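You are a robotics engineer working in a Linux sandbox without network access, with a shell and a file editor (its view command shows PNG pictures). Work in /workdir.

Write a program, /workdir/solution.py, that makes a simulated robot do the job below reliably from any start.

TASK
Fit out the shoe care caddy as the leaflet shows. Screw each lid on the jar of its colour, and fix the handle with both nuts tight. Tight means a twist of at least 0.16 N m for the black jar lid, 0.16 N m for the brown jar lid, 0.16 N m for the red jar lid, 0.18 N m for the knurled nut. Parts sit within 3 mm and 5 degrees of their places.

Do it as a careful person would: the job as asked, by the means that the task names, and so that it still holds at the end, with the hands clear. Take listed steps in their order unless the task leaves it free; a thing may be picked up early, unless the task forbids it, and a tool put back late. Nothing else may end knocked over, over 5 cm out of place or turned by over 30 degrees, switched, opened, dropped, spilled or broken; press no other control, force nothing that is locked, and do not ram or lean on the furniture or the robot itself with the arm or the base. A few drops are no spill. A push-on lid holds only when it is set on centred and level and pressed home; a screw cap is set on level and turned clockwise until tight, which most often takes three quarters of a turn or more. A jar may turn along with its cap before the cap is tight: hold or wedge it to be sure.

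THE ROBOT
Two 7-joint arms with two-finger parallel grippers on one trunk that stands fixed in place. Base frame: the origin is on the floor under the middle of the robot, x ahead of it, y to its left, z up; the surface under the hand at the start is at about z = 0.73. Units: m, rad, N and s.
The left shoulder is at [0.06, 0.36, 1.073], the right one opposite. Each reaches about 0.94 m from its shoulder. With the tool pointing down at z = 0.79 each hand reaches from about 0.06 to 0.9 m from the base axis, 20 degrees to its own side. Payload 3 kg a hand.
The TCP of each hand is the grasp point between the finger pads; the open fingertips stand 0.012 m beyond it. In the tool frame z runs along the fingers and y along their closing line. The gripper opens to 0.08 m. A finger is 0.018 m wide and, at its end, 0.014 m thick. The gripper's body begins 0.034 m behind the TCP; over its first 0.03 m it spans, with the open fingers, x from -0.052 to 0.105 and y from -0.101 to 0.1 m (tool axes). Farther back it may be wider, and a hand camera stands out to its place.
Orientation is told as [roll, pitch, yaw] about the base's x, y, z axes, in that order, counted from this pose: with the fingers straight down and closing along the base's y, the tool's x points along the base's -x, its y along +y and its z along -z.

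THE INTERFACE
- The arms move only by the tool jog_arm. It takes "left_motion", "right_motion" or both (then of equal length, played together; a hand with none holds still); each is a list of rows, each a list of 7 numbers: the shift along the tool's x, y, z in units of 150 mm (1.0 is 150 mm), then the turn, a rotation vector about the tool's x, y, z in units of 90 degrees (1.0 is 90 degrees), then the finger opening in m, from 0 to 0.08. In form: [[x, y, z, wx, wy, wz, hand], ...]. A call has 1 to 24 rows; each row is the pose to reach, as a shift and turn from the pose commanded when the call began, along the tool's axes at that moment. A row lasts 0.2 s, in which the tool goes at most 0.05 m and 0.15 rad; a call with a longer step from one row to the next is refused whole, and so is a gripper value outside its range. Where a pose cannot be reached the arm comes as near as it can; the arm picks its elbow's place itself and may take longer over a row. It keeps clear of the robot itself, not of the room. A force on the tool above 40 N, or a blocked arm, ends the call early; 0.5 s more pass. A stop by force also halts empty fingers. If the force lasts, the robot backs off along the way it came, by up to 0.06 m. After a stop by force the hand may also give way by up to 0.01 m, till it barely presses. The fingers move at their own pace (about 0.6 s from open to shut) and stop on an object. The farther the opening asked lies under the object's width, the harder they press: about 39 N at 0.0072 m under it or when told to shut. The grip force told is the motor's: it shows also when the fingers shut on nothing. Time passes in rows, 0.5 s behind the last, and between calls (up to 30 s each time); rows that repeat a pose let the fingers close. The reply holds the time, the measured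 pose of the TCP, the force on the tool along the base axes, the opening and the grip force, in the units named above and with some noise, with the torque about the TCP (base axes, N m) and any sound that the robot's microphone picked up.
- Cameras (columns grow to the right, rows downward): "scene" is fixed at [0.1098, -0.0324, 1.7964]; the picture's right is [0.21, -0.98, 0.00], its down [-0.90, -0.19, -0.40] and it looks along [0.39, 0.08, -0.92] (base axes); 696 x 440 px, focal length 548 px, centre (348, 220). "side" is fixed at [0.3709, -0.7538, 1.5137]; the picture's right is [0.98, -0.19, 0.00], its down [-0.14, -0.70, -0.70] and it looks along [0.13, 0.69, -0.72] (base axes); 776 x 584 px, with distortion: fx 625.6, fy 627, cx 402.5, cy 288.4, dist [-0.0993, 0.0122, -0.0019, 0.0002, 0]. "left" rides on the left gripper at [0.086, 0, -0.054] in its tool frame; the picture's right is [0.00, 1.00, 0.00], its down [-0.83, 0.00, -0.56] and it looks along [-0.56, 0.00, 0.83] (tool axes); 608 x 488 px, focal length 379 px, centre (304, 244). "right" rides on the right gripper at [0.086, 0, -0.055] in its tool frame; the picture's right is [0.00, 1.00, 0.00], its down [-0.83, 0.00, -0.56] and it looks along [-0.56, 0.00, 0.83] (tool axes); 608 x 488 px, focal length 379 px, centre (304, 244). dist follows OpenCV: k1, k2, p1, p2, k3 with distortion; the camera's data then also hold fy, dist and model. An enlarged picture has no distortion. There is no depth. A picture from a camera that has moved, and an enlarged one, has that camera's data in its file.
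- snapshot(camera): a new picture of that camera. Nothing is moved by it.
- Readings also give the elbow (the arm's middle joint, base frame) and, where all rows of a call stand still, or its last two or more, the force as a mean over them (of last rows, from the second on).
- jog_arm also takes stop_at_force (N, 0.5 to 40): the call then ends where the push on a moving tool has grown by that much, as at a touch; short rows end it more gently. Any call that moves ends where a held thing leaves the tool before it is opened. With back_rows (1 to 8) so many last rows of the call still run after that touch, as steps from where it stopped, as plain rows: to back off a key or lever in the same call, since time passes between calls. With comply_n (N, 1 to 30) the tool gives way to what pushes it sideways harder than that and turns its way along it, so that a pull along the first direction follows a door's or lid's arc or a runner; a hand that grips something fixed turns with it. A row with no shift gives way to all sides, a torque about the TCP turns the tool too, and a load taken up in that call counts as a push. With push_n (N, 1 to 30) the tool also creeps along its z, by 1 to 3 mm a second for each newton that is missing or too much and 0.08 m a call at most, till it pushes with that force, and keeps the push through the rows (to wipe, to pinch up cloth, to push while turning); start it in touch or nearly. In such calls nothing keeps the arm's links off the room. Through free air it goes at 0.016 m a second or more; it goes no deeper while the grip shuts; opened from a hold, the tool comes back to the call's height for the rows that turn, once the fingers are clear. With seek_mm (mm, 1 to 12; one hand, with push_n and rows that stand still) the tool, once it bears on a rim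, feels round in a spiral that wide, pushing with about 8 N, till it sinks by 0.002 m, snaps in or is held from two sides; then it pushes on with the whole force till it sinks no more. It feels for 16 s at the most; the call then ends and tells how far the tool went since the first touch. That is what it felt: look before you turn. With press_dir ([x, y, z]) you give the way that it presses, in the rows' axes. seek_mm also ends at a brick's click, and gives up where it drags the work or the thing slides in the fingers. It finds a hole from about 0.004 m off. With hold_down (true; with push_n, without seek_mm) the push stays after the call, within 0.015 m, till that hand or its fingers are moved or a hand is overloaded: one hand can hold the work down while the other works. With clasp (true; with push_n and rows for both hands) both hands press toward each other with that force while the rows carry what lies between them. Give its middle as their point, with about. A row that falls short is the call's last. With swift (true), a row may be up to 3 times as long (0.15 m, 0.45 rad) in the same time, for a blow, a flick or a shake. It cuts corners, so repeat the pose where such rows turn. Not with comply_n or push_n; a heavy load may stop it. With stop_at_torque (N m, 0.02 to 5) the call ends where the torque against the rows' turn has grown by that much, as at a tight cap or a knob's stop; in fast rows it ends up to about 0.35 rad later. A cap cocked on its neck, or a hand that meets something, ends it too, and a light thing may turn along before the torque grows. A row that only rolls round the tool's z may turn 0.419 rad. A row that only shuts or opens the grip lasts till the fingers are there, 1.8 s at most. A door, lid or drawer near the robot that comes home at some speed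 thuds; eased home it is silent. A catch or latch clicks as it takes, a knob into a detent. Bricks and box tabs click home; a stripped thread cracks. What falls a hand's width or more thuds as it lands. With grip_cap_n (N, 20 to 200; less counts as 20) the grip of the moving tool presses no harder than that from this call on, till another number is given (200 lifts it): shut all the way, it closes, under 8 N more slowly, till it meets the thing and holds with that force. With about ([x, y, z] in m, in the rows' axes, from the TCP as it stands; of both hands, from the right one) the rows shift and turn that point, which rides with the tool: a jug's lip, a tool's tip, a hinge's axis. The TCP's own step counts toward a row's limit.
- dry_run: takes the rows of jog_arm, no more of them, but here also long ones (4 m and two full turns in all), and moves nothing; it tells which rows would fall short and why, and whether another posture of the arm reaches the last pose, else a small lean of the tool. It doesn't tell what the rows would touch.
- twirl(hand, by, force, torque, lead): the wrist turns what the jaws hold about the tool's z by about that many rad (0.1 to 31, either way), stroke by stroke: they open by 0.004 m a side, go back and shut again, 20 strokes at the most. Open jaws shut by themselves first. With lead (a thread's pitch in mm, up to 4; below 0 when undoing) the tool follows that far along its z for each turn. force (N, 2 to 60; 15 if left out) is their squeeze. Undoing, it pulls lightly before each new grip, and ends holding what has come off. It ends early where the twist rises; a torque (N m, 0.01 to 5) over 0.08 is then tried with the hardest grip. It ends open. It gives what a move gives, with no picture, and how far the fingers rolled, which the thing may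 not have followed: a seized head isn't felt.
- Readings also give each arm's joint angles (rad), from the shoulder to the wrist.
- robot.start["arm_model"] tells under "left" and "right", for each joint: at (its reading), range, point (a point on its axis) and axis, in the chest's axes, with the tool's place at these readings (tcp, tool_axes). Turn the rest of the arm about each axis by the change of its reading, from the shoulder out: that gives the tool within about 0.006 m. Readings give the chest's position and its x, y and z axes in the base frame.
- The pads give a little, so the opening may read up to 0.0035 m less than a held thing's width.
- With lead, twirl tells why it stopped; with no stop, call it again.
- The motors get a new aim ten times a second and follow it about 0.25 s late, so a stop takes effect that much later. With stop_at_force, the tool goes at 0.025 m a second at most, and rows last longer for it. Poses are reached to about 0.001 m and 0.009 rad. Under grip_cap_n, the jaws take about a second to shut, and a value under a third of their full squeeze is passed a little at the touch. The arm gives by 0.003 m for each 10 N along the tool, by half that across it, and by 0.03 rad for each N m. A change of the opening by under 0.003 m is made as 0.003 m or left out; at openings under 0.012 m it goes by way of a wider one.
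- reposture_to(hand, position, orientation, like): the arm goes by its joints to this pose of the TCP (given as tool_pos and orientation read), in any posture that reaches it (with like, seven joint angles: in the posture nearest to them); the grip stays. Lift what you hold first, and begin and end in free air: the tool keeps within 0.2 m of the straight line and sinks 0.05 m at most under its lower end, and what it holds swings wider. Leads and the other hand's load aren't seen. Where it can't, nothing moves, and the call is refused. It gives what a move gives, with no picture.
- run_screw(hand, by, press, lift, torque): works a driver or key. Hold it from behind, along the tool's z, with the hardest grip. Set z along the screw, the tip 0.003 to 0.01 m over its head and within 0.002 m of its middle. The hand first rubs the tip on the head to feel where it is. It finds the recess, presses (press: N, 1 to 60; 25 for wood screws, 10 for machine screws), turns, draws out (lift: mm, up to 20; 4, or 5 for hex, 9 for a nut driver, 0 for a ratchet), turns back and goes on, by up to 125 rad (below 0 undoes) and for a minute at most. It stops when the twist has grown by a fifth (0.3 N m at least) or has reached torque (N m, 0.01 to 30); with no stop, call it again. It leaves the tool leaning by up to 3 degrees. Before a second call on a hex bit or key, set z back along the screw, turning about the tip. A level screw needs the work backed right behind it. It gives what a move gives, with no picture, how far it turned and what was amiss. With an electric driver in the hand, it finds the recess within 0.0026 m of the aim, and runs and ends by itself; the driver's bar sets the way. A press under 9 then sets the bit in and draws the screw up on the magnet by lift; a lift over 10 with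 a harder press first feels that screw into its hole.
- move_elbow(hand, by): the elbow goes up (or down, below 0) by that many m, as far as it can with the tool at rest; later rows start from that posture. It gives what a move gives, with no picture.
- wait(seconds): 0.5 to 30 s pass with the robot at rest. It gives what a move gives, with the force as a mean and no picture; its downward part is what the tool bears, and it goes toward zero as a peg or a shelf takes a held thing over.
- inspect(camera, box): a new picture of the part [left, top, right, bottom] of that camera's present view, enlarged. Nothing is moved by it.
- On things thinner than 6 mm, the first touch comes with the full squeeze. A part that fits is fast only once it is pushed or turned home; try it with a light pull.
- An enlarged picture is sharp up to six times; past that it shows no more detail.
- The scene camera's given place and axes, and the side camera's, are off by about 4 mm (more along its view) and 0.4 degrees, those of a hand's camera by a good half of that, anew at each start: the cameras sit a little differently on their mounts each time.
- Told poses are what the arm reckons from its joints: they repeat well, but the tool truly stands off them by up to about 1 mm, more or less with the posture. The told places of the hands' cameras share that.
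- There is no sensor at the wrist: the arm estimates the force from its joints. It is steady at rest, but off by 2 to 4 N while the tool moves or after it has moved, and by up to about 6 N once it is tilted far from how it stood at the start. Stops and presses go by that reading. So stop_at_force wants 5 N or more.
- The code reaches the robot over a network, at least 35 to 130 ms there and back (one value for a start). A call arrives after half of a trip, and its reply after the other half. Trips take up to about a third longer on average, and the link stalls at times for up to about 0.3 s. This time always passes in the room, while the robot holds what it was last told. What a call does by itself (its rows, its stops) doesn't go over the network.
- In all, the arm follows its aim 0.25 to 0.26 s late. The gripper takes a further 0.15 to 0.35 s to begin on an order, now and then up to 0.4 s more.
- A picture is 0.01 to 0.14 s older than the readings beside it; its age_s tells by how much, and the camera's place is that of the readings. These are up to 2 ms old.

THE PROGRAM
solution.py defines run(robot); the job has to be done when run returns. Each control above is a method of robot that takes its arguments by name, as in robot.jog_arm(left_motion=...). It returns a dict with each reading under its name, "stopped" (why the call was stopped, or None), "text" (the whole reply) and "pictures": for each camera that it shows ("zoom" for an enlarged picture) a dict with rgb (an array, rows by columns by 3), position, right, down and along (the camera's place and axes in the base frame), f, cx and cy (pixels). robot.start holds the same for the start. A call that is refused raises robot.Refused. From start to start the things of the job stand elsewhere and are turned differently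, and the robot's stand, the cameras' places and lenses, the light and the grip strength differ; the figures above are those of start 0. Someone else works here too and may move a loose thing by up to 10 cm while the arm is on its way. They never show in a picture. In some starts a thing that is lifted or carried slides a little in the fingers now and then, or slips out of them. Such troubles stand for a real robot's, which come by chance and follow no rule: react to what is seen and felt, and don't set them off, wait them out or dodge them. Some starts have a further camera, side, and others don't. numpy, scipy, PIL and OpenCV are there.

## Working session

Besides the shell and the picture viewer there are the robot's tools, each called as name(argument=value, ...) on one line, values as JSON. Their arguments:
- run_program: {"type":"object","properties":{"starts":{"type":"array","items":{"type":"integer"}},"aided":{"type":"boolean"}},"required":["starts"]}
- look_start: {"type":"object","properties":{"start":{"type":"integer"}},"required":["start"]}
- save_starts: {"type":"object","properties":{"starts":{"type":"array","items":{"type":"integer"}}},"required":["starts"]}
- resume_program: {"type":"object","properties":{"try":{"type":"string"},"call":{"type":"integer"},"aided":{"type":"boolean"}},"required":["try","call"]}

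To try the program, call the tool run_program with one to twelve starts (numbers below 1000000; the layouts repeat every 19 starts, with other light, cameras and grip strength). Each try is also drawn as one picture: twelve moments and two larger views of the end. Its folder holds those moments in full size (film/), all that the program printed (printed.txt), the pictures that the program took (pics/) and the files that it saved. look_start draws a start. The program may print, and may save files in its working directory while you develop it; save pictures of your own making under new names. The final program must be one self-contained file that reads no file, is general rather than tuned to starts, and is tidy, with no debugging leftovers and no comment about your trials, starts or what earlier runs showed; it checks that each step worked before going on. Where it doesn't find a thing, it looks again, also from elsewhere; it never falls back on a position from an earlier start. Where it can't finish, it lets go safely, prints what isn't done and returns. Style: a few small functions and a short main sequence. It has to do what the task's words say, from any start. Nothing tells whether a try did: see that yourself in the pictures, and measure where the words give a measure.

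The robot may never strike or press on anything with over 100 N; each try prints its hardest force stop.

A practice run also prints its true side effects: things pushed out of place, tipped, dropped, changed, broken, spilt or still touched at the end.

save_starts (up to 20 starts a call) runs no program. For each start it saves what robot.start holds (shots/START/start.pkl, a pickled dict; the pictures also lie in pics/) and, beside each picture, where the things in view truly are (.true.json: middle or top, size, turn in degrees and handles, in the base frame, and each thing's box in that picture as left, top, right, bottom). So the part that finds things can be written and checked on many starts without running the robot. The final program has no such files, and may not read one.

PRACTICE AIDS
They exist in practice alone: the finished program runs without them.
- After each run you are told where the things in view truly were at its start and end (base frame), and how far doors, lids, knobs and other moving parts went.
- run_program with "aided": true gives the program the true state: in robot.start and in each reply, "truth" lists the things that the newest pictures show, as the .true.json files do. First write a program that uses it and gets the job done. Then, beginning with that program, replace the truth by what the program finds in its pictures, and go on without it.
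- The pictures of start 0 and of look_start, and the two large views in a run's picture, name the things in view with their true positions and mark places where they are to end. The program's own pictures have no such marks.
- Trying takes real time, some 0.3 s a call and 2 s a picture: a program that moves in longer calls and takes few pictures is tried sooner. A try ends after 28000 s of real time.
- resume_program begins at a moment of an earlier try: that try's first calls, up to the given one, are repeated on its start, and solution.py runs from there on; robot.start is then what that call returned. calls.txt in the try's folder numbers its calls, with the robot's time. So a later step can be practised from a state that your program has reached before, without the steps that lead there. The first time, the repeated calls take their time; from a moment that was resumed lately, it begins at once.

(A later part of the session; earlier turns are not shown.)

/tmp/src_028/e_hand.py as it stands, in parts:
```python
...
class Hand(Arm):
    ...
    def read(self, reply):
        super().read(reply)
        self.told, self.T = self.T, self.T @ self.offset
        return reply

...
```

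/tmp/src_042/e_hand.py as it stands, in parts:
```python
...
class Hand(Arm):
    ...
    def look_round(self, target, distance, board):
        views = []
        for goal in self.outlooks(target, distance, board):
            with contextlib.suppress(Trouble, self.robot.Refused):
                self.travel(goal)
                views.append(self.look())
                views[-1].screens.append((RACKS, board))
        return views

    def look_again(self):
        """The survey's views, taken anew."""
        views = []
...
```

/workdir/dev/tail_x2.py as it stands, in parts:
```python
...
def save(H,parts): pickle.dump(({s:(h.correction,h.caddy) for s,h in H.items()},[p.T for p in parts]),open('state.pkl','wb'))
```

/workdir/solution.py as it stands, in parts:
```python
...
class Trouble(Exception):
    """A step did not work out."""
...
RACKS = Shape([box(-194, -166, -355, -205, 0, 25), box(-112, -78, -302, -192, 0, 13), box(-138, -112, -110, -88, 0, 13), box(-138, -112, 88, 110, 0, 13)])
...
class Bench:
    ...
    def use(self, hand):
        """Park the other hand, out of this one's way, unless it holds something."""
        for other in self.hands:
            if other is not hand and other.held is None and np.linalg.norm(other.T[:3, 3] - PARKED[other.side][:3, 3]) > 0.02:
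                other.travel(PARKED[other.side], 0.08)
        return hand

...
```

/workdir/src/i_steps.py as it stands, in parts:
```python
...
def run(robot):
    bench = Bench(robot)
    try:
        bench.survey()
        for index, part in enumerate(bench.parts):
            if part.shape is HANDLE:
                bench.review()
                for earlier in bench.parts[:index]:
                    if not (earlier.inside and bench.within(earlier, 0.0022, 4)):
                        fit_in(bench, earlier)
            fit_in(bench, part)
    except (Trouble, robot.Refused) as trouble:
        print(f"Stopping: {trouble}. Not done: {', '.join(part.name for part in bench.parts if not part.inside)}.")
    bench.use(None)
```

View /workdir/runs/043_start128/film.png

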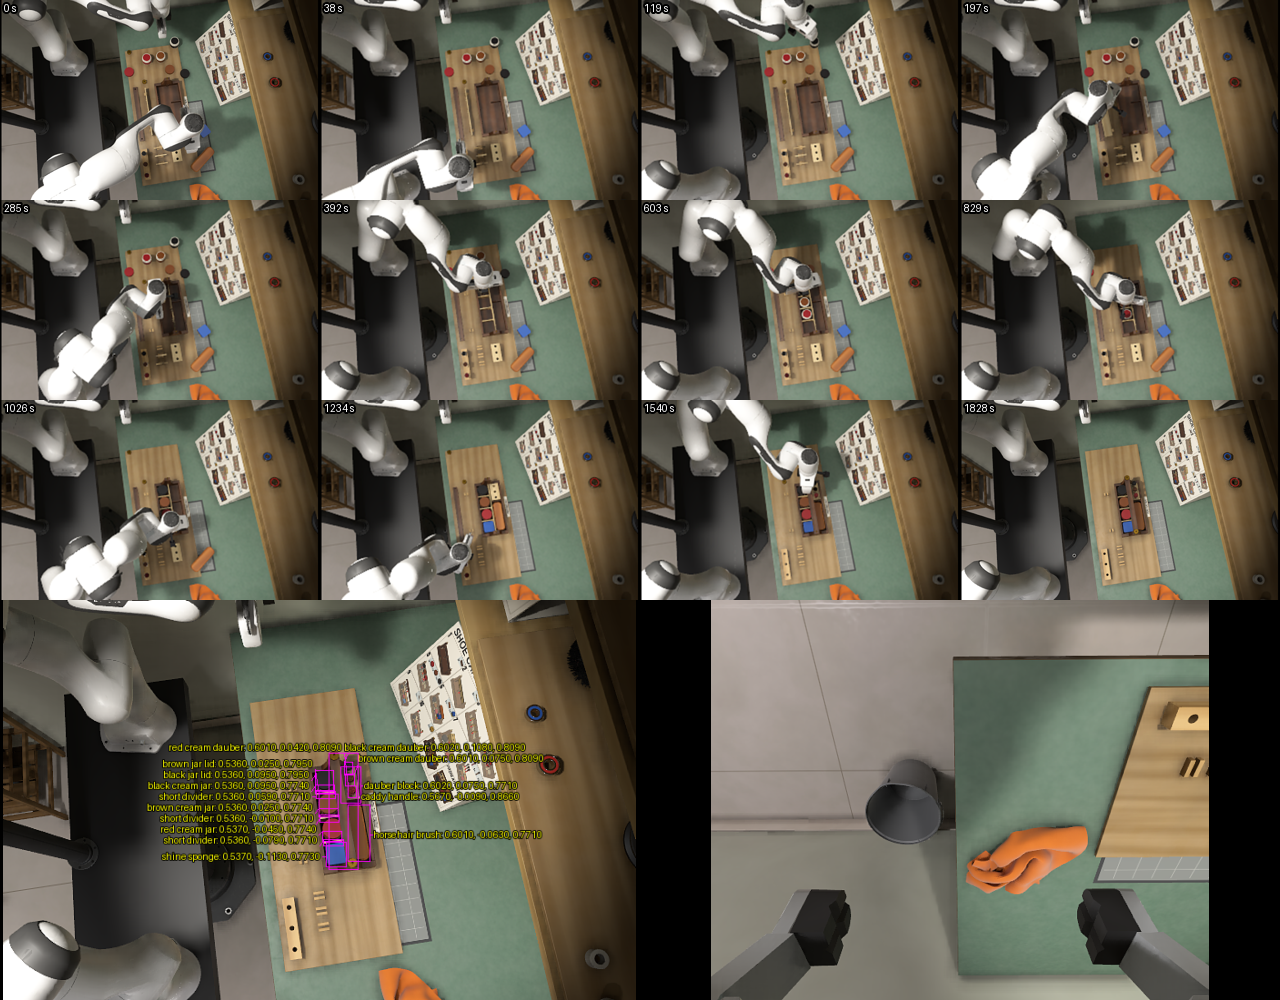

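```bash
cd /workdir; python3 - <<'E'
def sub(p,a,b):
    s=open(p).read(); assert s.count(a)==1,(p,a,s.count(a)); open(p,'w').write(s.replace(a,b))
sub('src/e_hand.py','''                views[-1].screens.append((RACKS, board))
        return views
''','''                views[-1].screens.append((RACKS, board))
        if not views:
            raise Trouble(f"the {self.side} hand cannot get a view of {target.round(2)}")
        return views
''')
sub('src/i_steps.py','''if not part.inside)}.")
    bench.use(None)
''','''if not part.inside)}.")
    with contextlib.suppress(Trouble, robot.Refused):
        bench.use(None)
''')
E
rm -rf /tmp/src_044; cp -r src /tmp/src_044; dev/mk.sh; tail -22 solution.py; grep -n "open(\|pickle\|truth" solution.py; python3 -m pyflakes solution.py 2>&1 | head; awk '{ if (length($0) > 150) print FILENAME": "FNR": "length($0) }' solution.py
```

```text
ok
            back_off(bench, part, home)
            troubles[str(trouble)] += 1
            if troubles[str(trouble)] > (1 if "not to be seen" in str(trouble) else 4):
                break
    raise Trouble(f"the {part.name} could not be fitted")


def run(robot):
    bench = Bench(robot)
    try:
        bench.survey()
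        for index, part in enumerate(bench.parts):
            if part.shape is HANDLE:
                bench.review()
                for earlier in bench.parts[:index]:
                    if not (earlier.inside and bench.within(earlier, 0.0022, 4)):
                        fit_in(bench, earlier)
            fit_in(bench, part)
    except (Trouble, robot.Refused) as trouble:
        print(f"Stopping: {trouble}. Not done: {', '.join(part.name for part in bench.parts if not part.inside)}.")
    with contextlib.suppress(Trouble, robot.Refused):
        bench.use(None)
python3.13: No module named pyflakes
solution.py: 345: 154
solution.py: 698: 152
solution.py: 854: 152
solution.py: 942: 164
```

run_program(starts=[129,130,131,133,134,135])

```text
start 129: the program ran to its end; ended at 2026 s after 946 calls; force stops 0; side effects: none; picture: runs/044_start129/film.png
truly, at the start (base frame, m): long divider middle [0.341, 0.041, 0.763], turned -90.0 degrees; short divider middle [0.373, -0.164, 0.763], turned -90.0 degrees; short divider middle [0.373, -0.206, 0.763], turned -90.0 degrees; short divider middle [0.373, -0.248, 0.763], turned -90.0 degrees; black cream jar middle [0.522, 0.448, 0.761], turned 63.0 degrees; black cream dauber middle [0.288, -0.184, 0.789], turned -90.0 degrees; brown cream jar middle [0.438, 0.386, 0.766], turned -90.0 degrees; brown cream dauber middle [0.288, -0.239, 0.789], turned -90.0 degrees; red cream jar middle [0.31, 0.424, 0.766], turned 172.0 degrees; red cream dauber middle [0.288, -0.294, 0.789], turned -90.0 degrees; dauber block middle [0.458, -0.204, 0.763], turned -90.0 degrees; shine sponge middle [0.614, 0.066, 0.754], turned -76.0 degrees; horsehair brush middle [0.473, -0.311, 0.763], turned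 0.0 degrees; caddy handle middle [0.285, 0.041, 0.748], turned -90.0 degrees; black jar lid middle [0.528, 0.286, 0.748], turned -90.0 degrees; brown jar lid middle [0.44, 0.304, 0.748], turned -27.0 degrees
truly, at the end (base frame, m): long divider middle [0.47, 0.04, 0.771], turned -90.0 degrees; short divider middle [0.438, 0.109, 0.771], turned -90.0 degrees; short divider middle [0.438, 0.04, 0.771], turned -90.0 degrees; short divider middle [0.438, -0.029, 0.771], turned -90.0 degrees; black cream jar middle [0.437, 0.143, 0.774], turned -168.0 degrees; black cream dauber middle [0.501, 0.158, 0.809], turned -43.0 degrees; brown cream jar middle [0.437, 0.075, 0.774], turned 12.0 degrees; brown cream dauber middle [0.502, 0.125, 0.809], turned -36.0 degrees; red cream jar middle [0.437, 0.005, 0.774], turned -36.0 degrees; red cream dauber middle [0.501, 0.093, 0.809], turned -54.0 degrees; dauber block middle [0.502, 0.125, 0.771], turned -90.0 degrees; shine sponge middle [0.438, -0.065, 0.773], turned -179.0 degrees; horsehair brush middle [0.503, -0.013, 0.771], turned 90.0 degrees; caddy handle middle [0.468, 0.041, 0.866], turned -90.0 degrees; black jar lid middle [0.437, 0.143, 0.795], turned -131.0 degrees; brown jar lid middle [0.437, 0.075, 0.795], turned -69.0 degrees
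long divider: 0.5 mm and 0.2 degrees off its place
short divider: 0.8 mm and 0.3 degrees off its place
short divider: 0.9 mm and 0.2 degrees off its place
short divider: 1.2 mm and 0.5 degrees off its place
black jar: 0.5 mm and 0.0 degrees off its place
brown jar: 1.4 mm and 0.0 degrees off its place
red jar: 0.4 mm and 0.0 degrees off its place
black lid: 0.4 mm and 0.0 degrees off its place
the fingers did not close on the brown lid
brown lid: 0.9 mm and 0.0 degrees off its place
red lid: 0.5 mm and 0.0 degrees off its place
sponge: 1.0 mm and 0.2 degrees off its place
brush: 0.8 mm and 0.1 degrees off its place
dauber block: 1.0 mm and 0.1 degrees off its place
black dauber: 1.4 mm and 0.0 degrees off its place
brown dauber: 1.0 mm and 0.0 degrees off its place
red dauber: 1.2 mm and 0.0 degrees off its place
handle: 0.5 mm and 0.2 degrees off its place
nut: 0.7 mm and 0.0 degrees off its place
nut: 0.4 mm and 0.0 degrees off its place

start 130: the program ran to its end; ended at 1691 s after 819 calls; force stops 0; side effects: none; picture: runs/044_start130/film.png
truly, at the start (base frame, m): long divider middle [0.491, -0.009, 0.763], turned -90.0 degrees; short divider middle [0.523, -0.214, 0.763], turned -90.0 degrees; short divider middle [0.523, -0.256, 0.763], turned -90.0 degrees; short divider middle [0.523, -0.298, 0.763], turned -90.0 degrees; black cream jar middle [0.711, 0.394, 0.762], turned -22.0 degrees; black cream dauber middle [0.438, -0.234, 0.789], turned -90.0 degrees; brown cream jar middle [0.597, 0.364, 0.766], turned 69.0 degrees; brown cream dauber middle [0.438, -0.289, 0.789], turned -90.0 degrees; red cream jar middle [0.498, 0.336, 0.766], turned -90.0 degrees; red cream dauber middle [0.438, -0.344, 0.789], turned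 -90.0 degrees; dauber block middle [0.608, -0.254, 0.763], turned -90.0 degrees; shine sponge middle [0.776, -0.254, 0.754], turned 57.0 degrees; horsehair brush middle [0.634, -0.361, 0.763], turned -171.0 degrees; caddy handle middle [0.435, -0.009, 0.748], turned -90.0 degrees; black jar lid middle [0.678, 0.236, 0.748], turned -90.0 degrees; brown jar lid middle [0.579, 0.222, 0.748], turned 162.0 degrees
truly, at the end (base frame, m): long divider middle [0.619, -0.007, 0.771], turned -90.0 degrees; short divider middle [0.586, -0.007, 0.771], turned -89.0 degrees; short divider middle [0.587, 0.061, 0.771], turned -90.0 degrees; short divider middle [0.587, -0.077, 0.771], turned -89.0 degrees; black cream jar middle [0.586, 0.095, 0.774], turned 173.0 degrees; black cream dauber middle [0.651, 0.111, 0.809], turned -56.0 degrees; brown cream jar middle [0.588, 0.027, 0.774], turned -123.0 degrees; brown cream dauber middle [0.65, 0.077, 0.809], turned -64.0 degrees; red cream jar middle [0.587, -0.042, 0.774], turned 3.0 degrees; red cream dauber middle [0.65, 0.045, 0.809], turned -57.0 degrees; dauber block middle [0.651, 0.077, 0.771], turned -90.0 degrees; shine sponge middle [0.586, -0.111, 0.773], turned 90.0 degrees; horsehair brush middle [0.652, -0.06, 0.771], turned -90.0 degrees; caddy handle middle [0.617, -0.009, 0.866], turned -90.0 degrees; black jar lid middle [0.586, 0.095, 0.795], turned -84.0 degrees; brown jar lid middle [0.588, 0.027, 0.795], turned -170.0 degrees
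long divider: 0.5 mm and 0.3 degrees off its place
short divider: 1.5 mm and 0.2 degrees off its place
short divider: 1.1 mm and 0.5 degrees off its place
short divider: 0.9 mm and 0.3 degrees off its place
the black jar is not where it should be
black jar: 0.8 mm and 0.0 degrees off its place
brown jar: 1.1 mm and 0.0 degrees off its place
red jar: 1.0 mm and 0.0 degrees off its place
black lid: 0.4 mm and 0.0 degrees off its place
brown lid: 1.7 mm and 0.0 degrees off its place
red lid: 0.9 mm and 0.0 degrees off its place
sponge: 0.9 mm and 0.3 degrees off its place
brush: 0.6 mm and 0.2 degrees off its place
dauber block: 0.2 mm and 0.2 degrees off its place
black dauber: 0.9 mm and 0.0 degrees off its place
brown dauber: 1.7 mm and 0.0 degrees off its place
red dauber: 1.0 mm and 0.0 degrees off its place
handle: 0.7 mm and 0.3 degrees off its place
nut: 0.9 mm and 0.0 degrees off its place
nut: 0.7 mm and 0.0 degrees off its place

start 131: the program ran to its end; ended at 1738 s after 872 calls; force stops 0; side effects: none; picture: runs/044_start131/film.png
truly, at the start (base frame, m): long divider middle [0.491, -0.009, 0.763], turned -90.0 degrees; short divider middle [0.523, -0.214, 0.763], turned -90.0 degrees; short divider middle [0.523, -0.256, 0.763], turned -90.0 degrees; short divider middle [0.523, -0.298, 0.763], turned -90.0 degrees; black cream jar middle [0.721, 0.339, 0.766], turned -144.0 degrees; black cream dauber middle [0.438, -0.234, 0.789], turned -90.0 degrees; brown cream jar middle [0.591, 0.358, 0.766], turned -154.0 degrees; brown cream dauber middle [0.438, -0.289, 0.789], turned -90.0 degrees; red cream jar middle [0.49, 0.365, 0.766], turned -156.0 degrees; red cream dauber middle [0.438, -0.344, 0.789], turned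 -90.0 degrees; dauber block middle [0.608, -0.254, 0.763], turned -90.0 degrees; shine sponge middle [0.764, -0.191, 0.754], turned 39.0 degrees; horsehair brush middle [0.623, -0.361, 0.763], turned 0.0 degrees; caddy handle middle [0.435, -0.009, 0.748], turned -90.0 degrees; black jar lid middle [0.704, 0.235, 0.748], turned -157.0 degrees; brown jar lid middle [0.585, 0.221, 0.748], turned -15.0 degrees
truly, at the end (base frame, m): long divider middle [0.619, -0.007, 0.771], turned -90.0 degrees; short divider middle [0.586, -0.007, 0.771], turned -89.0 degrees; short divider middle [0.586, 0.061, 0.771], turned -90.0 degrees; short divider middle [0.587, -0.077, 0.771], turned -90.0 degrees; black cream jar middle [0.586, 0.096, 0.774], turned 31.0 degrees; black cream dauber middle [0.65, 0.11, 0.809], turned -53.0 degrees; brown cream jar middle [0.585, 0.027, 0.774], turned 21.0 degrees; brown cream dauber middle [0.651, 0.077, 0.809], turned -55.0 degrees; red cream jar middle [0.587, -0.041, 0.774], turned -96.0 degrees; red cream dauber middle [0.65, 0.044, 0.809], turned -60.0 degrees; dauber block middle [0.65, 0.077, 0.771], turned -91.0 degrees; shine sponge middle [0.587, -0.112, 0.773], turned 90.0 degrees; horsehair brush middle [0.652, -0.06, 0.771], turned 90.0 degrees; caddy handle middle [0.617, -0.007, 0.866], turned -90.0 degrees; black jar lid middle [0.586, 0.096, 0.795], turned -141.0 degrees; brown jar lid middle [0.585, 0.027, 0.795], turned 11.0 degrees
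the long divider did not get there: stopped in row 4 (right hand): the held thing left the tool; the commanded pose is now the measured one
long divider: 0.2 mm and 0.1 degrees off its place
short divider: 0.9 mm and 0.1 degrees off its place
short divider: 1.4 mm and 0.4 degrees off its place
short divider: 1.4 mm and 0.5 degrees off its place
black jar: 1.0 mm and 0.0 degrees off its place
brown jar: 0.4 mm and 0.0 degrees off its place
red jar: 0.7 mm and 0.0 degrees off its place
black lid: 0.8 mm and 0.0 degrees off its place
brown lid: 0.5 mm and 0.0 degrees off its place
red lid: 1.1 mm and 0.0 degrees off its place
sponge: 1.4 mm and 0.4 degrees off its place
brush: 0.5 mm and 0.2 degrees off its place
dauber block: 0.7 mm and 0.3 degrees off its place
black dauber: 1.4 mm and 0.0 degrees off its place
brown dauber: 1.3 mm and 0.0 degrees off its place
the red dauber did not get there: stopped in row 4 (right hand): the held thing left the tool; the commanded pose is now the measured one
red dauber: 1.0 mm and 0.0 degrees off its place
handle: 0.6 mm and 0.2 degrees off its place
nut: 0.9 mm and 0.0 degrees off its place
nut: 0.7 mm and 0.0 degrees off its place

start 133: the program ran to its end; ended at 2079 s after 1013 calls; force stops 0; side effects: none; picture: runs/044_start133/film.png
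truly, at the start (base frame, m): long divider middle [0.441, -0.009, 0.763], turned -90.0 degrees; short divider middle [0.473, -0.214, 0.763], turned -90.0 degrees; short divider middle [0.473, -0.256, 0.763], turned -90.0 degrees; short divider middle [0.473, -0.298, 0.763], turned -90.0 degrees; black cream jar middle [0.621, 0.393, 0.763], turned 10.0 degrees; black cream dauber middle [0.388, -0.234, 0.789], turned -90.0 degrees; brown cream jar middle [0.527, 0.347, 0.766], turned -124.0 degrees; brown cream dauber middle [0.388, -0.289, 0.789], turned -90.0 degrees; red cream jar middle [0.375, 0.398, 0.762], turned -29.0 degrees; red cream dauber middle [0.388, -0.344, 0.789], turned -90.0 degrees; dauber block middle [0.558, -0.254, 0.763], turned -90.0 degrees; shine sponge middle [0.724, -0.301, 0.754], turned 131.0 degrees; horsehair brush middle [0.591, -0.391, 0.763], turned -175.0 degrees; caddy handle middle [0.385, -0.009, 0.748], turned -90.0 degrees; black jar lid middle [0.655, 0.239, 0.748], turned -113.0 degrees; brown jar lid middle [0.538, 0.236, 0.748], turned -90.0 degrees
truly, at the end (base frame, m): long divider middle [0.569, -0.008, 0.771], turned -91.0 degrees; short divider middle [0.538, 0.062, 0.771], turned -91.0 degrees; short divider middle [0.536, -0.007, 0.771], turned -91.0 degrees; short divider middle [0.534, -0.076, 0.771], turned -91.0 degrees; black cream jar middle [0.538, 0.097, 0.774], turned 146.0 degrees; black cream dauber middle [0.603, 0.111, 0.809], turned -143.0 degrees; brown cream jar middle [0.537, 0.029, 0.774], turned 78.0 degrees; brown cream dauber middle [0.602, 0.078, 0.809], turned -70.0 degrees; red cream jar middle [0.535, -0.041, 0.774], turned 29.0 degrees; red cream dauber middle [0.601, 0.044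, 0.809], turned -58.0 degrees; dauber block middle [0.602, 0.078, 0.771], turned -92.0 degrees; shine sponge middle [0.534, -0.11, 0.773], turned 176.0 degrees; horsehair brush middle [0.6, -0.063, 0.771], turned -91.0 degrees; caddy handle middle [0.567, -0.008, 0.866], turned -91.0 degrees; black jar lid middle [0.538, 0.097, 0.795], turned -157.0 degrees; brown jar lid middle [0.537, 0.029, 0.795], turned -25.0 degrees
long divider: 0.3 mm and 0.3 degrees off its place
short divider: 1.0 mm and 0.2 degrees off its place
short divider: 1.5 mm and 0.4 degrees off its place
short divider: 1.4 mm and 0.3 degrees off its place
black jar: 1.0 mm and 0.0 degrees off its place
brown jar: 1.0 mm and 0.0 degrees off its place
red jar: 0.5 mm and 0.0 degrees off its place
black lid: 0.4 mm and 0.0 degrees off its place
brown lid: 1.0 mm and 0.0 degrees off its place
red lid: 0.9 mm and 0.0 degrees off its place
sponge: 0.9 mm and 0.3 degrees off its place
brush: 1.5 mm and 0.3 degrees off its place
dauber block: 0.3 mm and 0.2 degrees off its place
the black dauber did not get there: stopped in row 19 (right hand): the held thing left the tool; the commanded pose is now the measured one
black dauber: 1.1 mm and 0.0 degrees off its place
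brown dauber: 0.9 mm and 0.0 degrees off its place
red dauber: 1.1 mm and 0.0 degrees off its place
red lid: 0.4 mm and 0.0 degrees off its place
sponge: 1.7 mm and 2.5 degrees off its place
black dauber: 1.2 mm and 0.0 degrees off its place
handle: 0.7 mm and 0.2 degrees off its place
the nut is not where it should be
nut: 1.0 mm and 0.0 degrees off its place
nut: 0.7 mm and 0.0 degrees off its place

start 134: the program ran to its end; ended at 2276 s after 1182 calls; force stops 0; side effects: none; picture: runs/044_start134/film.png
truly, at the start (base frame, m): long divider middle [0.441, -0.059, 0.763], turned -90.0 degrees; short divider middle [0.473, -0.264, 0.763], turned -90.0 degrees; short divider middle [0.473, -0.306, 0.763], turned -90.0 degrees; short divider middle [0.473, -0.348, 0.763], turned -90.0 degrees; black cream jar middle [0.63, 0.348, 0.761], turned -96.0 degrees; black cream dauber middle [0.388, -0.284, 0.789], turned -90.0 degrees; brown cream jar middle [0.538, 0.286, 0.766], turned -90.0 degrees; brown cream dauber middle [0.388, -0.339, 0.789], turned -90.0 degrees; red cream jar middle [0.436, 0.271, 0.766], turned -80.0 degrees; red cream dauber middle [0.388, -0.394, 0.789], turned -90.0 degrees; dauber block middle [0.558, -0.304, 0.763], turned -90.0 degrees; shine sponge middle [0.701, -0.067, 0.76], turned 63.0 degrees; horsehair brush middle [0.573, -0.411, 0.763], turned 0.0 degrees; caddy handle middle [0.385, -0.059, 0.748], turned -90.0 degrees; black jar lid middle [0.667, 0.205, 0.748], turned -173.0 degrees; brown jar lid middle [0.528, 0.159, 0.748], turned -105.0 degrees
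truly, at the end (base frame, m): long divider middle [0.57, -0.057, 0.771], turned -90.0 degrees; short divider middle [0.537, 0.012, 0.771], turned -90.0 degrees; short divider middle [0.538, -0.057, 0.771], turned -90.0 degrees; short divider middle [0.538, -0.126, 0.771], turned -90.0 degrees; black cream jar middle [0.537, 0.046, 0.774], turned 118.0 degrees; black cream dauber middle [0.601, 0.061, 0.809], turned -58.0 degrees; brown cream jar middle [0.537, -0.023, 0.774], turned -11.0 degrees; brown cream dauber middle [0.602, 0.028, 0.809], turned -66.0 degrees; red cream jar middle [0.537, -0.093, 0.774], turned -3.0 degrees; red cream dauber middle [0.602, -0.006, 0.809], turned -66.0 degrees; dauber block middle [0.601, 0.028, 0.771], turned -90.0 degrees; shine sponge middle [0.538, -0.162, 0.773], turned 0.0 degrees; horsehair brush middle [0.602, -0.111, 0.771], turned 90.0 degrees; caddy handle middle [0.568, -0.056, 0.866], turned -90.0 degrees; black jar lid middle [0.537, 0.046, 0.795], turned -133.0 degrees; brown jar lid middle [0.537, -0.023, 0.795], turned -161.0 degrees
long divider: 0.4 mm and 0.2 degrees off its place
short divider: 1.0 mm and 0.3 degrees off its place
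short divider: 1.7 mm and 0.3 degrees off its place
short divider: 1.2 mm and 0.2 degrees off its place
black jar: 2.2 mm and 0.0 degrees off its place
brown jar: 0.8 mm and 0.0 degrees off its place
red jar: 0.7 mm and 0.0 degrees off its place
black lid: 0.4 mm and 0.0 degrees off its place
brown lid: 1.9 mm and 1.5 degrees off its place
red lid: 0.7 mm and 0.0 degrees off its place
sponge: 1.6 mm and 0.2 degrees off its place
brush: 1.4 mm and 0.1 degrees off its place
dauber block: 0.1 mm and 0.4 degrees off its place
black dauber: 0.5 mm and 0.0 degrees off its place
brown dauber: 0.7 mm and 0.0 degrees off its place
the red dauber did not get there: stopped in row 15 (right hand): the held thing left the tool; the commanded pose is now the measured one
red dauber: 1.6 mm and 0.0 degrees off its place
handle: 0.3 mm and 0.2 degrees off its place
nut: 0.9 mm and 0.0 degrees off its place
the nut is not where it should be
the nut is not to be seen
the nut is not to be seen
Stopping: the nut could not be fitted. Not done: nut.

start 135: the program ran to its end; ended at 1981 s after 978 calls; force stops 0; side effects: none; picture: runs/044_start135/film.png
truly, at the start (base frame, m): long divider middle [0.391, 0.041, 0.763], turned -90.0 degrees; short divider middle [0.423, -0.164, 0.763], turned -90.0 degrees; short divider middle [0.423, -0.206, 0.763], turned -90.0 degrees; short divider middle [0.423, -0.248, 0.763], turned -90.0 degrees; black cream jar middle [0.649, 0.39, 0.76], turned -2.0 degrees; black cream dauber middle [0.338, -0.184, 0.789], turned -90.0 degrees; brown cream jar middle [0.476, 0.407, 0.766], turned -166.0 degrees; brown cream dauber middle [0.338, -0.239, 0.789], turned -90.0 degrees; red cream jar middle [0.379, 0.365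, 0.766], turned -4.0 degrees; red cream dauber middle [0.338, -0.294, 0.789], turned -90.0 degrees; dauber block middle [0.592, -0.16, 0.763], turned -170.0 degrees; shine sponge middle [0.677, -0.058, 0.754], turned 63.0 degrees; horsehair brush middle [0.573, -0.299, 0.763], turned 127.0 degrees; caddy handle middle [0.335, 0.041, 0.748], turned -90.0 degrees; black jar lid middle [0.626, 0.274, 0.747], turned -95.0 degrees; brown jar lid middle [0.515, 0.263, 0.748], turned -172.0 degrees
truly, at the end (base frame, m): long divider middle [0.517, 0.046, 0.771], turned -90.0 degrees; short divider middle [0.485, 0.115, 0.771], turned -90.0 degrees; short divider middle [0.485, 0.047, 0.771], turned -90.0 degrees; short divider middle [0.485, -0.022, 0.771], turned -90.0 degrees; black cream jar middle [0.486, 0.15, 0.774], turned 93.0 degrees; black cream dauber middle [0.551, 0.166, 0.809], turned -54.0 degrees; brown cream jar middle [0.484, 0.082, 0.774], turned -18.0 degrees; brown cream dauber middle [0.551, 0.132, 0.809], turned -45.0 degrees; red cream jar middle [0.484, 0.013, 0.774], turned 61.0 degrees; red cream dauber middle [0.55, 0.099, 0.809], turned -51.0 degrees; dauber block middle [0.55, 0.133, 0.771], turned -90.0 degrees; shine sponge middle [0.485, -0.056, 0.773], turned 1.0 degrees; horsehair brush middle [0.549, -0.007, 0.771], turned 90.0 degrees; caddy handle middle [0.515, 0.045, 0.866], turned -90.0 degrees; black jar lid middle [0.486, 0.15, 0.795], turned 173.0 degrees; brown jar lid middle [0.484, 0.082, 0.795], turned -145.0 degrees
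long divider: 0.3 mm and 0.1 degrees off its place
short divider: 1.1 mm and 0.4 degrees off its place
short divider: 1.5 mm and 0.2 degrees off its place
short divider: 1.1 mm and 0.0 degrees off its place
black jar: 0.7 mm and 0.1 degrees off its place
brown jar: 0.5 mm and 0.0 degrees off its place
red jar: 0.5 mm and 0.0 degrees off its place
black lid: 0.9 mm and 0.0 degrees off its place
brown lid: 0.7 mm and 0.0 degrees off its place
red lid: 1.1 mm and 0.0 degrees off its place
sponge: 2.1 mm and 0.9 degrees off its place
brush: 0.4 mm and 0.0 degrees off its place
dauber block: 0.4 mm and 0.4 degrees off its place
black dauber: 1.3 mm and 0.0 degrees off its place
brown dauber: 1.3 mm and 0.0 degrees off its place
red dauber: 2.1 mm and 0.0 degrees off its place
no hand can get at the dauber block
no hand can get at the dauber block
no hand can get at the dauber block
dauber block: 2.5 mm and 0.9 degrees off its place
black dauber: 0.4 mm and 0.0 degrees off its place
brown dauber: 2.0 mm and 0.0 degrees off its place
red dauber: 0.5 mm and 0.0 degrees off its place
handle: 1.1 mm and 0.0 degrees off its place
nut: 1.0 mm and 0.0 degrees off its place
the nut is not where it should be
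nut: 0.6 mm and 0.0 degrees off its place
```

View /workdir/runs/044_start134/film.png

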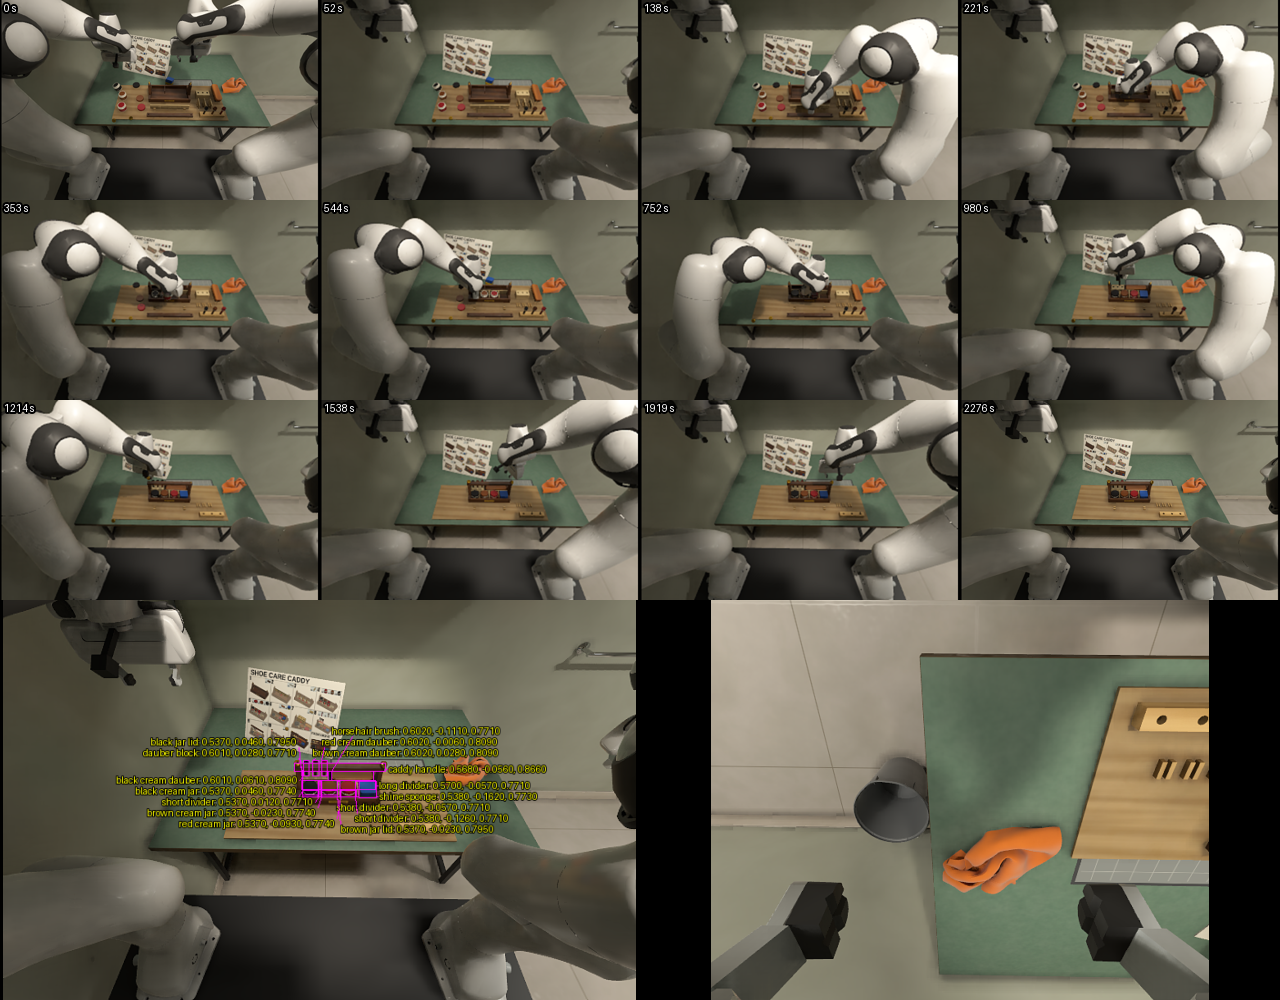

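```bash
cd /workdir; ls runs/044_start134 runs/044_start134/film; ls runs/044_start134/pics | grep png | tail -130 | tr '\n' ' '; cat dev/pics.py; grep -n twirl runs/044_start134/calls.txt
```

```text
runs/044_start134:
calls.txt
film
film.png
pics
printed.txt
solution.py

runs/044_start134/film:
00_0s.png
01_52s.png
02_138s.png
03_221s.png
04_353s.png
05_544s.png
06_752s.png
07_980s.png
08_1214s.png
09_1538s.png
10_1919s.png
11_2276s.png
524_right.png 526_right.png 534_right.png 536_right.png 550_right.png 552_right.png 568_right.png 570_right.png 574_right.png 576_right.png 579_right.png 582_right.png 584_right.png 593_right.png 595_right.png 599_right.png 601_right.png 604_right.png 607_right.png 609_right.png 617_right.png 619_right.png 623_right.png 625_right.png 631_right.png 633_right.png 635_right.png 643_right.png 645_right.png 649_right.png 651_right.png 656_right.png 658_right.png 660_right.png 668_right.png 671_right.png 675_right.png 677_right.png 687_right.png 690_right.png 693_right.png 696_right.png 699_right.png 704_right.png 706_right.png 711_right.png 713_right.png 715_right.png 723_right.png 725_right.png 728_right.png 731_right.png 734_right.png 737_right.png 740_right.png 745_right.png 747_right.png 750_right.png 753_right.png 755_right.png 763_right.png 765_right.png 772_left.png 774_left.png 777_left.png 780_left.png 782_left.png 790_left.png 793_left.png 797_left.png 800_left.png 804_left.png 807_left.png 809_left.png 811_left.png 814_left.png 817_left.png 820_left.png 823_left.png 826_left.png 831_left.png 833_left.png 836_left.png 839_left.png 841_left.png 845_left.png 847_left.png 854_right.png 856_right.png 859_right.png 862_right.png 864_right.png 871_right.png 879_right.png 882_right.png 885_right.png 888_right.png 891_right.png 895_right.png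 898_right.png 901_right.png 904_right.png 907_right.png 910_right.png 913_right.png 916_right.png 919_right.png 922_right.png 930_left.png 933_left.png 936_left.png 939_left.png 942_left.png 945_left.png 948_left.png 951_left.png 954_left.png 957_left.png 960_left.png 963_left.png 966_left.png 969_left.png 972_left.png 979_right.png 982_right.png 985_right.png 988_right.png 991_right.png 994_right.png 997_right.png import sys,glob,re,numpy as np,cv2
from PIL import Image
# usage: pics.py RUN cols scale call...  (pictures of the given snapshot calls, by log numbering)
run=glob.glob(f'/workdir/runs/{sys.argv[1]}*')[0]; cols=int(sys.argv[2]); sc=float(sys.argv[3])
looks=[int(m.group(1)) for l in open(run+'/log.txt') for m in [re.match(r' #(\d+) look',l)] if m]
files=sorted(glob.glob(run+'/pics/*.png'),key=lambda f:int(f.split('/')[-1].split('_')[0]))[-len(looks):]
ims=[]
for c in sys.argv[4:]:
    f=files[looks.index(int(c))]; im=np.array(Image.open(f).convert('RGB')); im=(255*(im/255.)**0.7).astype(np.uint8)
    im=cv2.resize(im,None,fx=sc,fy=sc,interpolation=cv2.INTER_AREA if sc<1 else cv2.INTER_CUBIC); cv2.putText(im,c,(5,20),0,0.6,(255,255,0),2); ims.append(im)
h,w=ims[0].shape[:2]; W=np.zeros((h*((len(ims)+cols-1)//cols),w*cols,3),np.uint8)
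for k,i in enumerate(ims): W[h*(k//cols):h*(k//cols)+h,w*(k%cols):w*(k%cols)+w]=i
Image.fromarray(W).save('/tmp/p.png')
737:737 1249.3 s twirl
740:740 1291.4 s twirl
743:743 1324.3 s twirl
746:746 1366.3 s twirl
749:749 1404.6 s twirl
```

```bash
cd /workdir; cat > dev/pf.py <<'E'
import sys,glob,numpy as np,cv2
from PIL import Image
run=glob.glob(f'/workdir/runs/{sys.argv[1]}*')[0]; cols=int(sys.argv[2]); sc=float(sys.argv[3]); ims=[]
for c in sys.argv[4:]:
    f=glob.glob(f'{run}/pics/{int(c):03d}_*.png')[0]; im=np.array(Image.open(f).convert('RGB')); im=(255*(im/255.)**0.7).astype(np.uint8)
    im=cv2.resize(im,None,fx=sc,fy=sc,interpolation=cv2.INTER_AREA if sc<1 else cv2.INTER_CUBIC); cv2.putText(im,c,(5,20),0,0.6,(255,255,0),2); ims.append(im)
h,w=ims[0].shape[:2]; W=np.zeros((h*((len(ims)+cols-1)//cols),w*cols,3),np.uint8)
for k,i in enumerate(ims): W[h*(k//cols):h*(k//cols)+h,w*(k%cols):w*(k%cols)+w]=i
Image.fromarray(W).save('/tmp/p.png')
E
ls runs/044_start134/pics/*.png | wc -l; ls runs/044_start134/pics | grep png | sort -n | tail -5; sed -n 750,800p runs/044_start134/calls.txt | tr '\n' ';'; python3 dev/pf.py 044_start134 4 0.6 826 831 833 836 839 841 845 847 854 856 859 862 864 871 879 882
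```

```text
326
1230_right.png
1233_right.png
1236_right.png
1240_right.png
1243_right.png
750 1404.7 s snapshot;751 1406.2 s jog_arm;752 1406.3 s snapshot;753 1407.7 s jog_arm;754 1407.8 s snapshot;755 1414.6 s reposture_to;756 1415.6 s jog_arm;757 1415.7 s snapshot;758 1418.2 s reposture_to;759 1419.2 s jog_arm;760 1419.2 s snapshot;761 1421.2 s reposture_to;762 1422.2 s jog_arm;763 1422.4 s snapshot;764 1424.7 s reposture_to;765 1425.7 s jog_arm;766 1425.7 s snapshot;767 1427.8 s reposture_to;768 1428.8 s jog_arm;769 1428.8 s snapshot;770 1460.1 s jog_arm;771 1463.8 s reposture_to;772 1465.2 s jog_arm;773 1465.2 s snapshot;774 1466.4 s jog_arm;775 1466.5 s snapshot;776 1469.8 s jog_arm;777 1471.4 s jog_arm;778 1471.5 s snapshot;779 1477.3 s jog_arm;780 1479.6 s jog_arm;781 1479.7 s snapshot;782 1480.9 s jog_arm;783 1481.0 s snapshot;784 1483.7 s jog_arm;785 1485.1 s jog_arm;786 1486.5 s jog_arm;787 1486.5 s snapshot;788 1487.9 s jog_arm;789 1488.0 s snapshot;790 1490.8 s jog_arm;791 1493.2 s reposture_to;792 1494.2 s jog_arm;793 1495.5 s jog_arm;794 1499.4 s reposture_to;795 1500.8 s jog_arm;796 1500.9 s snapshot;797 1502.0 s jog_arm;798 1502.1 s snapshot;799 1505.5 s jog_arm;800 1507.1 s jog_arm;
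```

View /tmp/p.png

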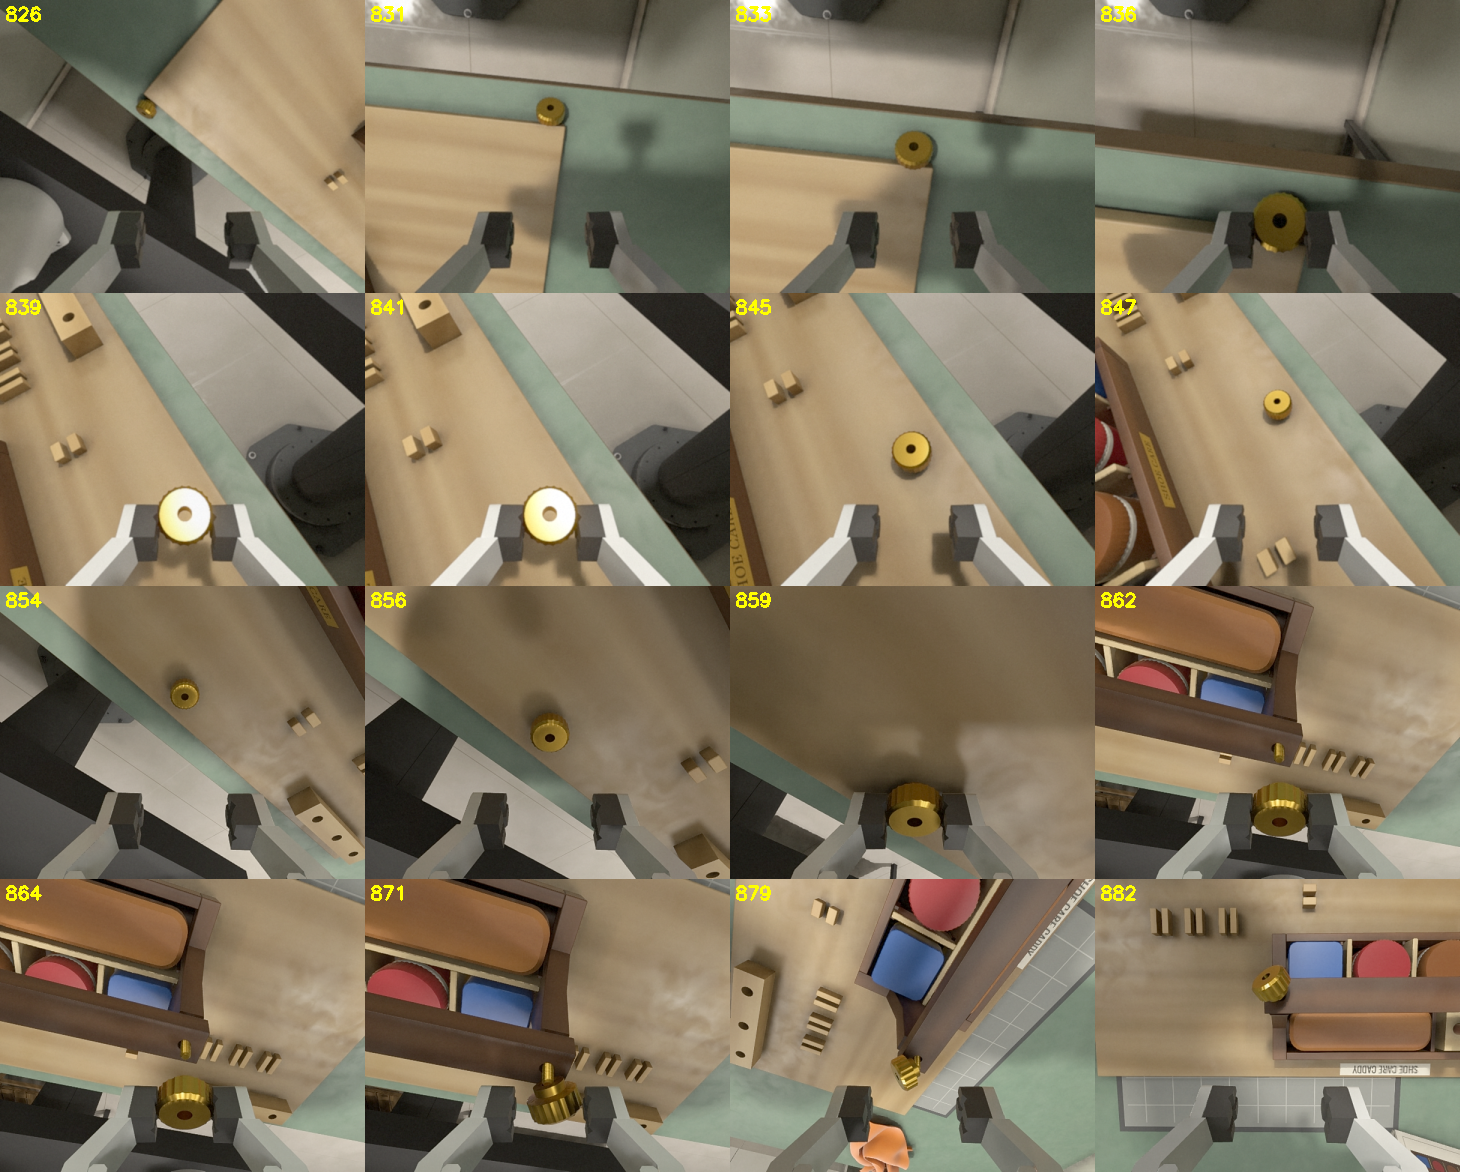

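```bash
cd /workdir; sed -n 800,822p runs/044_start134/calls.txt | tr '\n' ';'; cat runs/044_start134/pics/864_right.json; python3 - <<'E'
import glob,numpy as np,cv2
from PIL import Image
ims=[]
for c in (859,862,864,871):
    im=np.array(Image.open(glob.glob(f'/workdir/runs/044_start134/pics/{c}_*.png')[0]).convert('RGB')); im=(255*(im/255.)**0.6).astype(np.uint8)
    ims.append(cv2.resize(im[240:460,200:420],None,fx=3,fy=3,interpolation=cv2.INTER_CUBIC))
Image.fromarray(np.vstack([np.hstack(ims[:2]),np.hstack(ims[2:])])).save('/tmp/p.png')
E
```

```text
800 1507.1 s jog_arm;801 1507.1 s snapshot;802 1512.7 s jog_arm;803 1514.5 s jog_arm;804 1514.5 s snapshot;805 1515.8 s jog_arm;806 1515.8 s snapshot;807 1516.8 s jog_arm;808 1517.8 s jog_arm;809 1518.8 s jog_arm;810 1519.7 s jog_arm;811 1521.2 s jog_arm;812 1523.1 s jog_arm;813 1523.1 s snapshot;814 1524.7 s jog_arm;815 1526.2 s jog_arm;816 1529.2 s jog_arm;817 1530.6 s jog_arm;818 1537.5 s reposture_to;819 1538.5 s jog_arm;820 1538.6 s snapshot;821 1541.1 s reposture_to;822 1542.0 s jog_arm;{"position": [0.6532, -0.1774, 0.9773], "right": [0.275, -0.9615, -0.0065], "down": [-0.7936, -0.2307, 0.563], "along": [-0.5428, -0.1496, -0.8264], "f": 379.3, "cx": 304.0, "cy": 244.0, "age_s": 0.042}
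```

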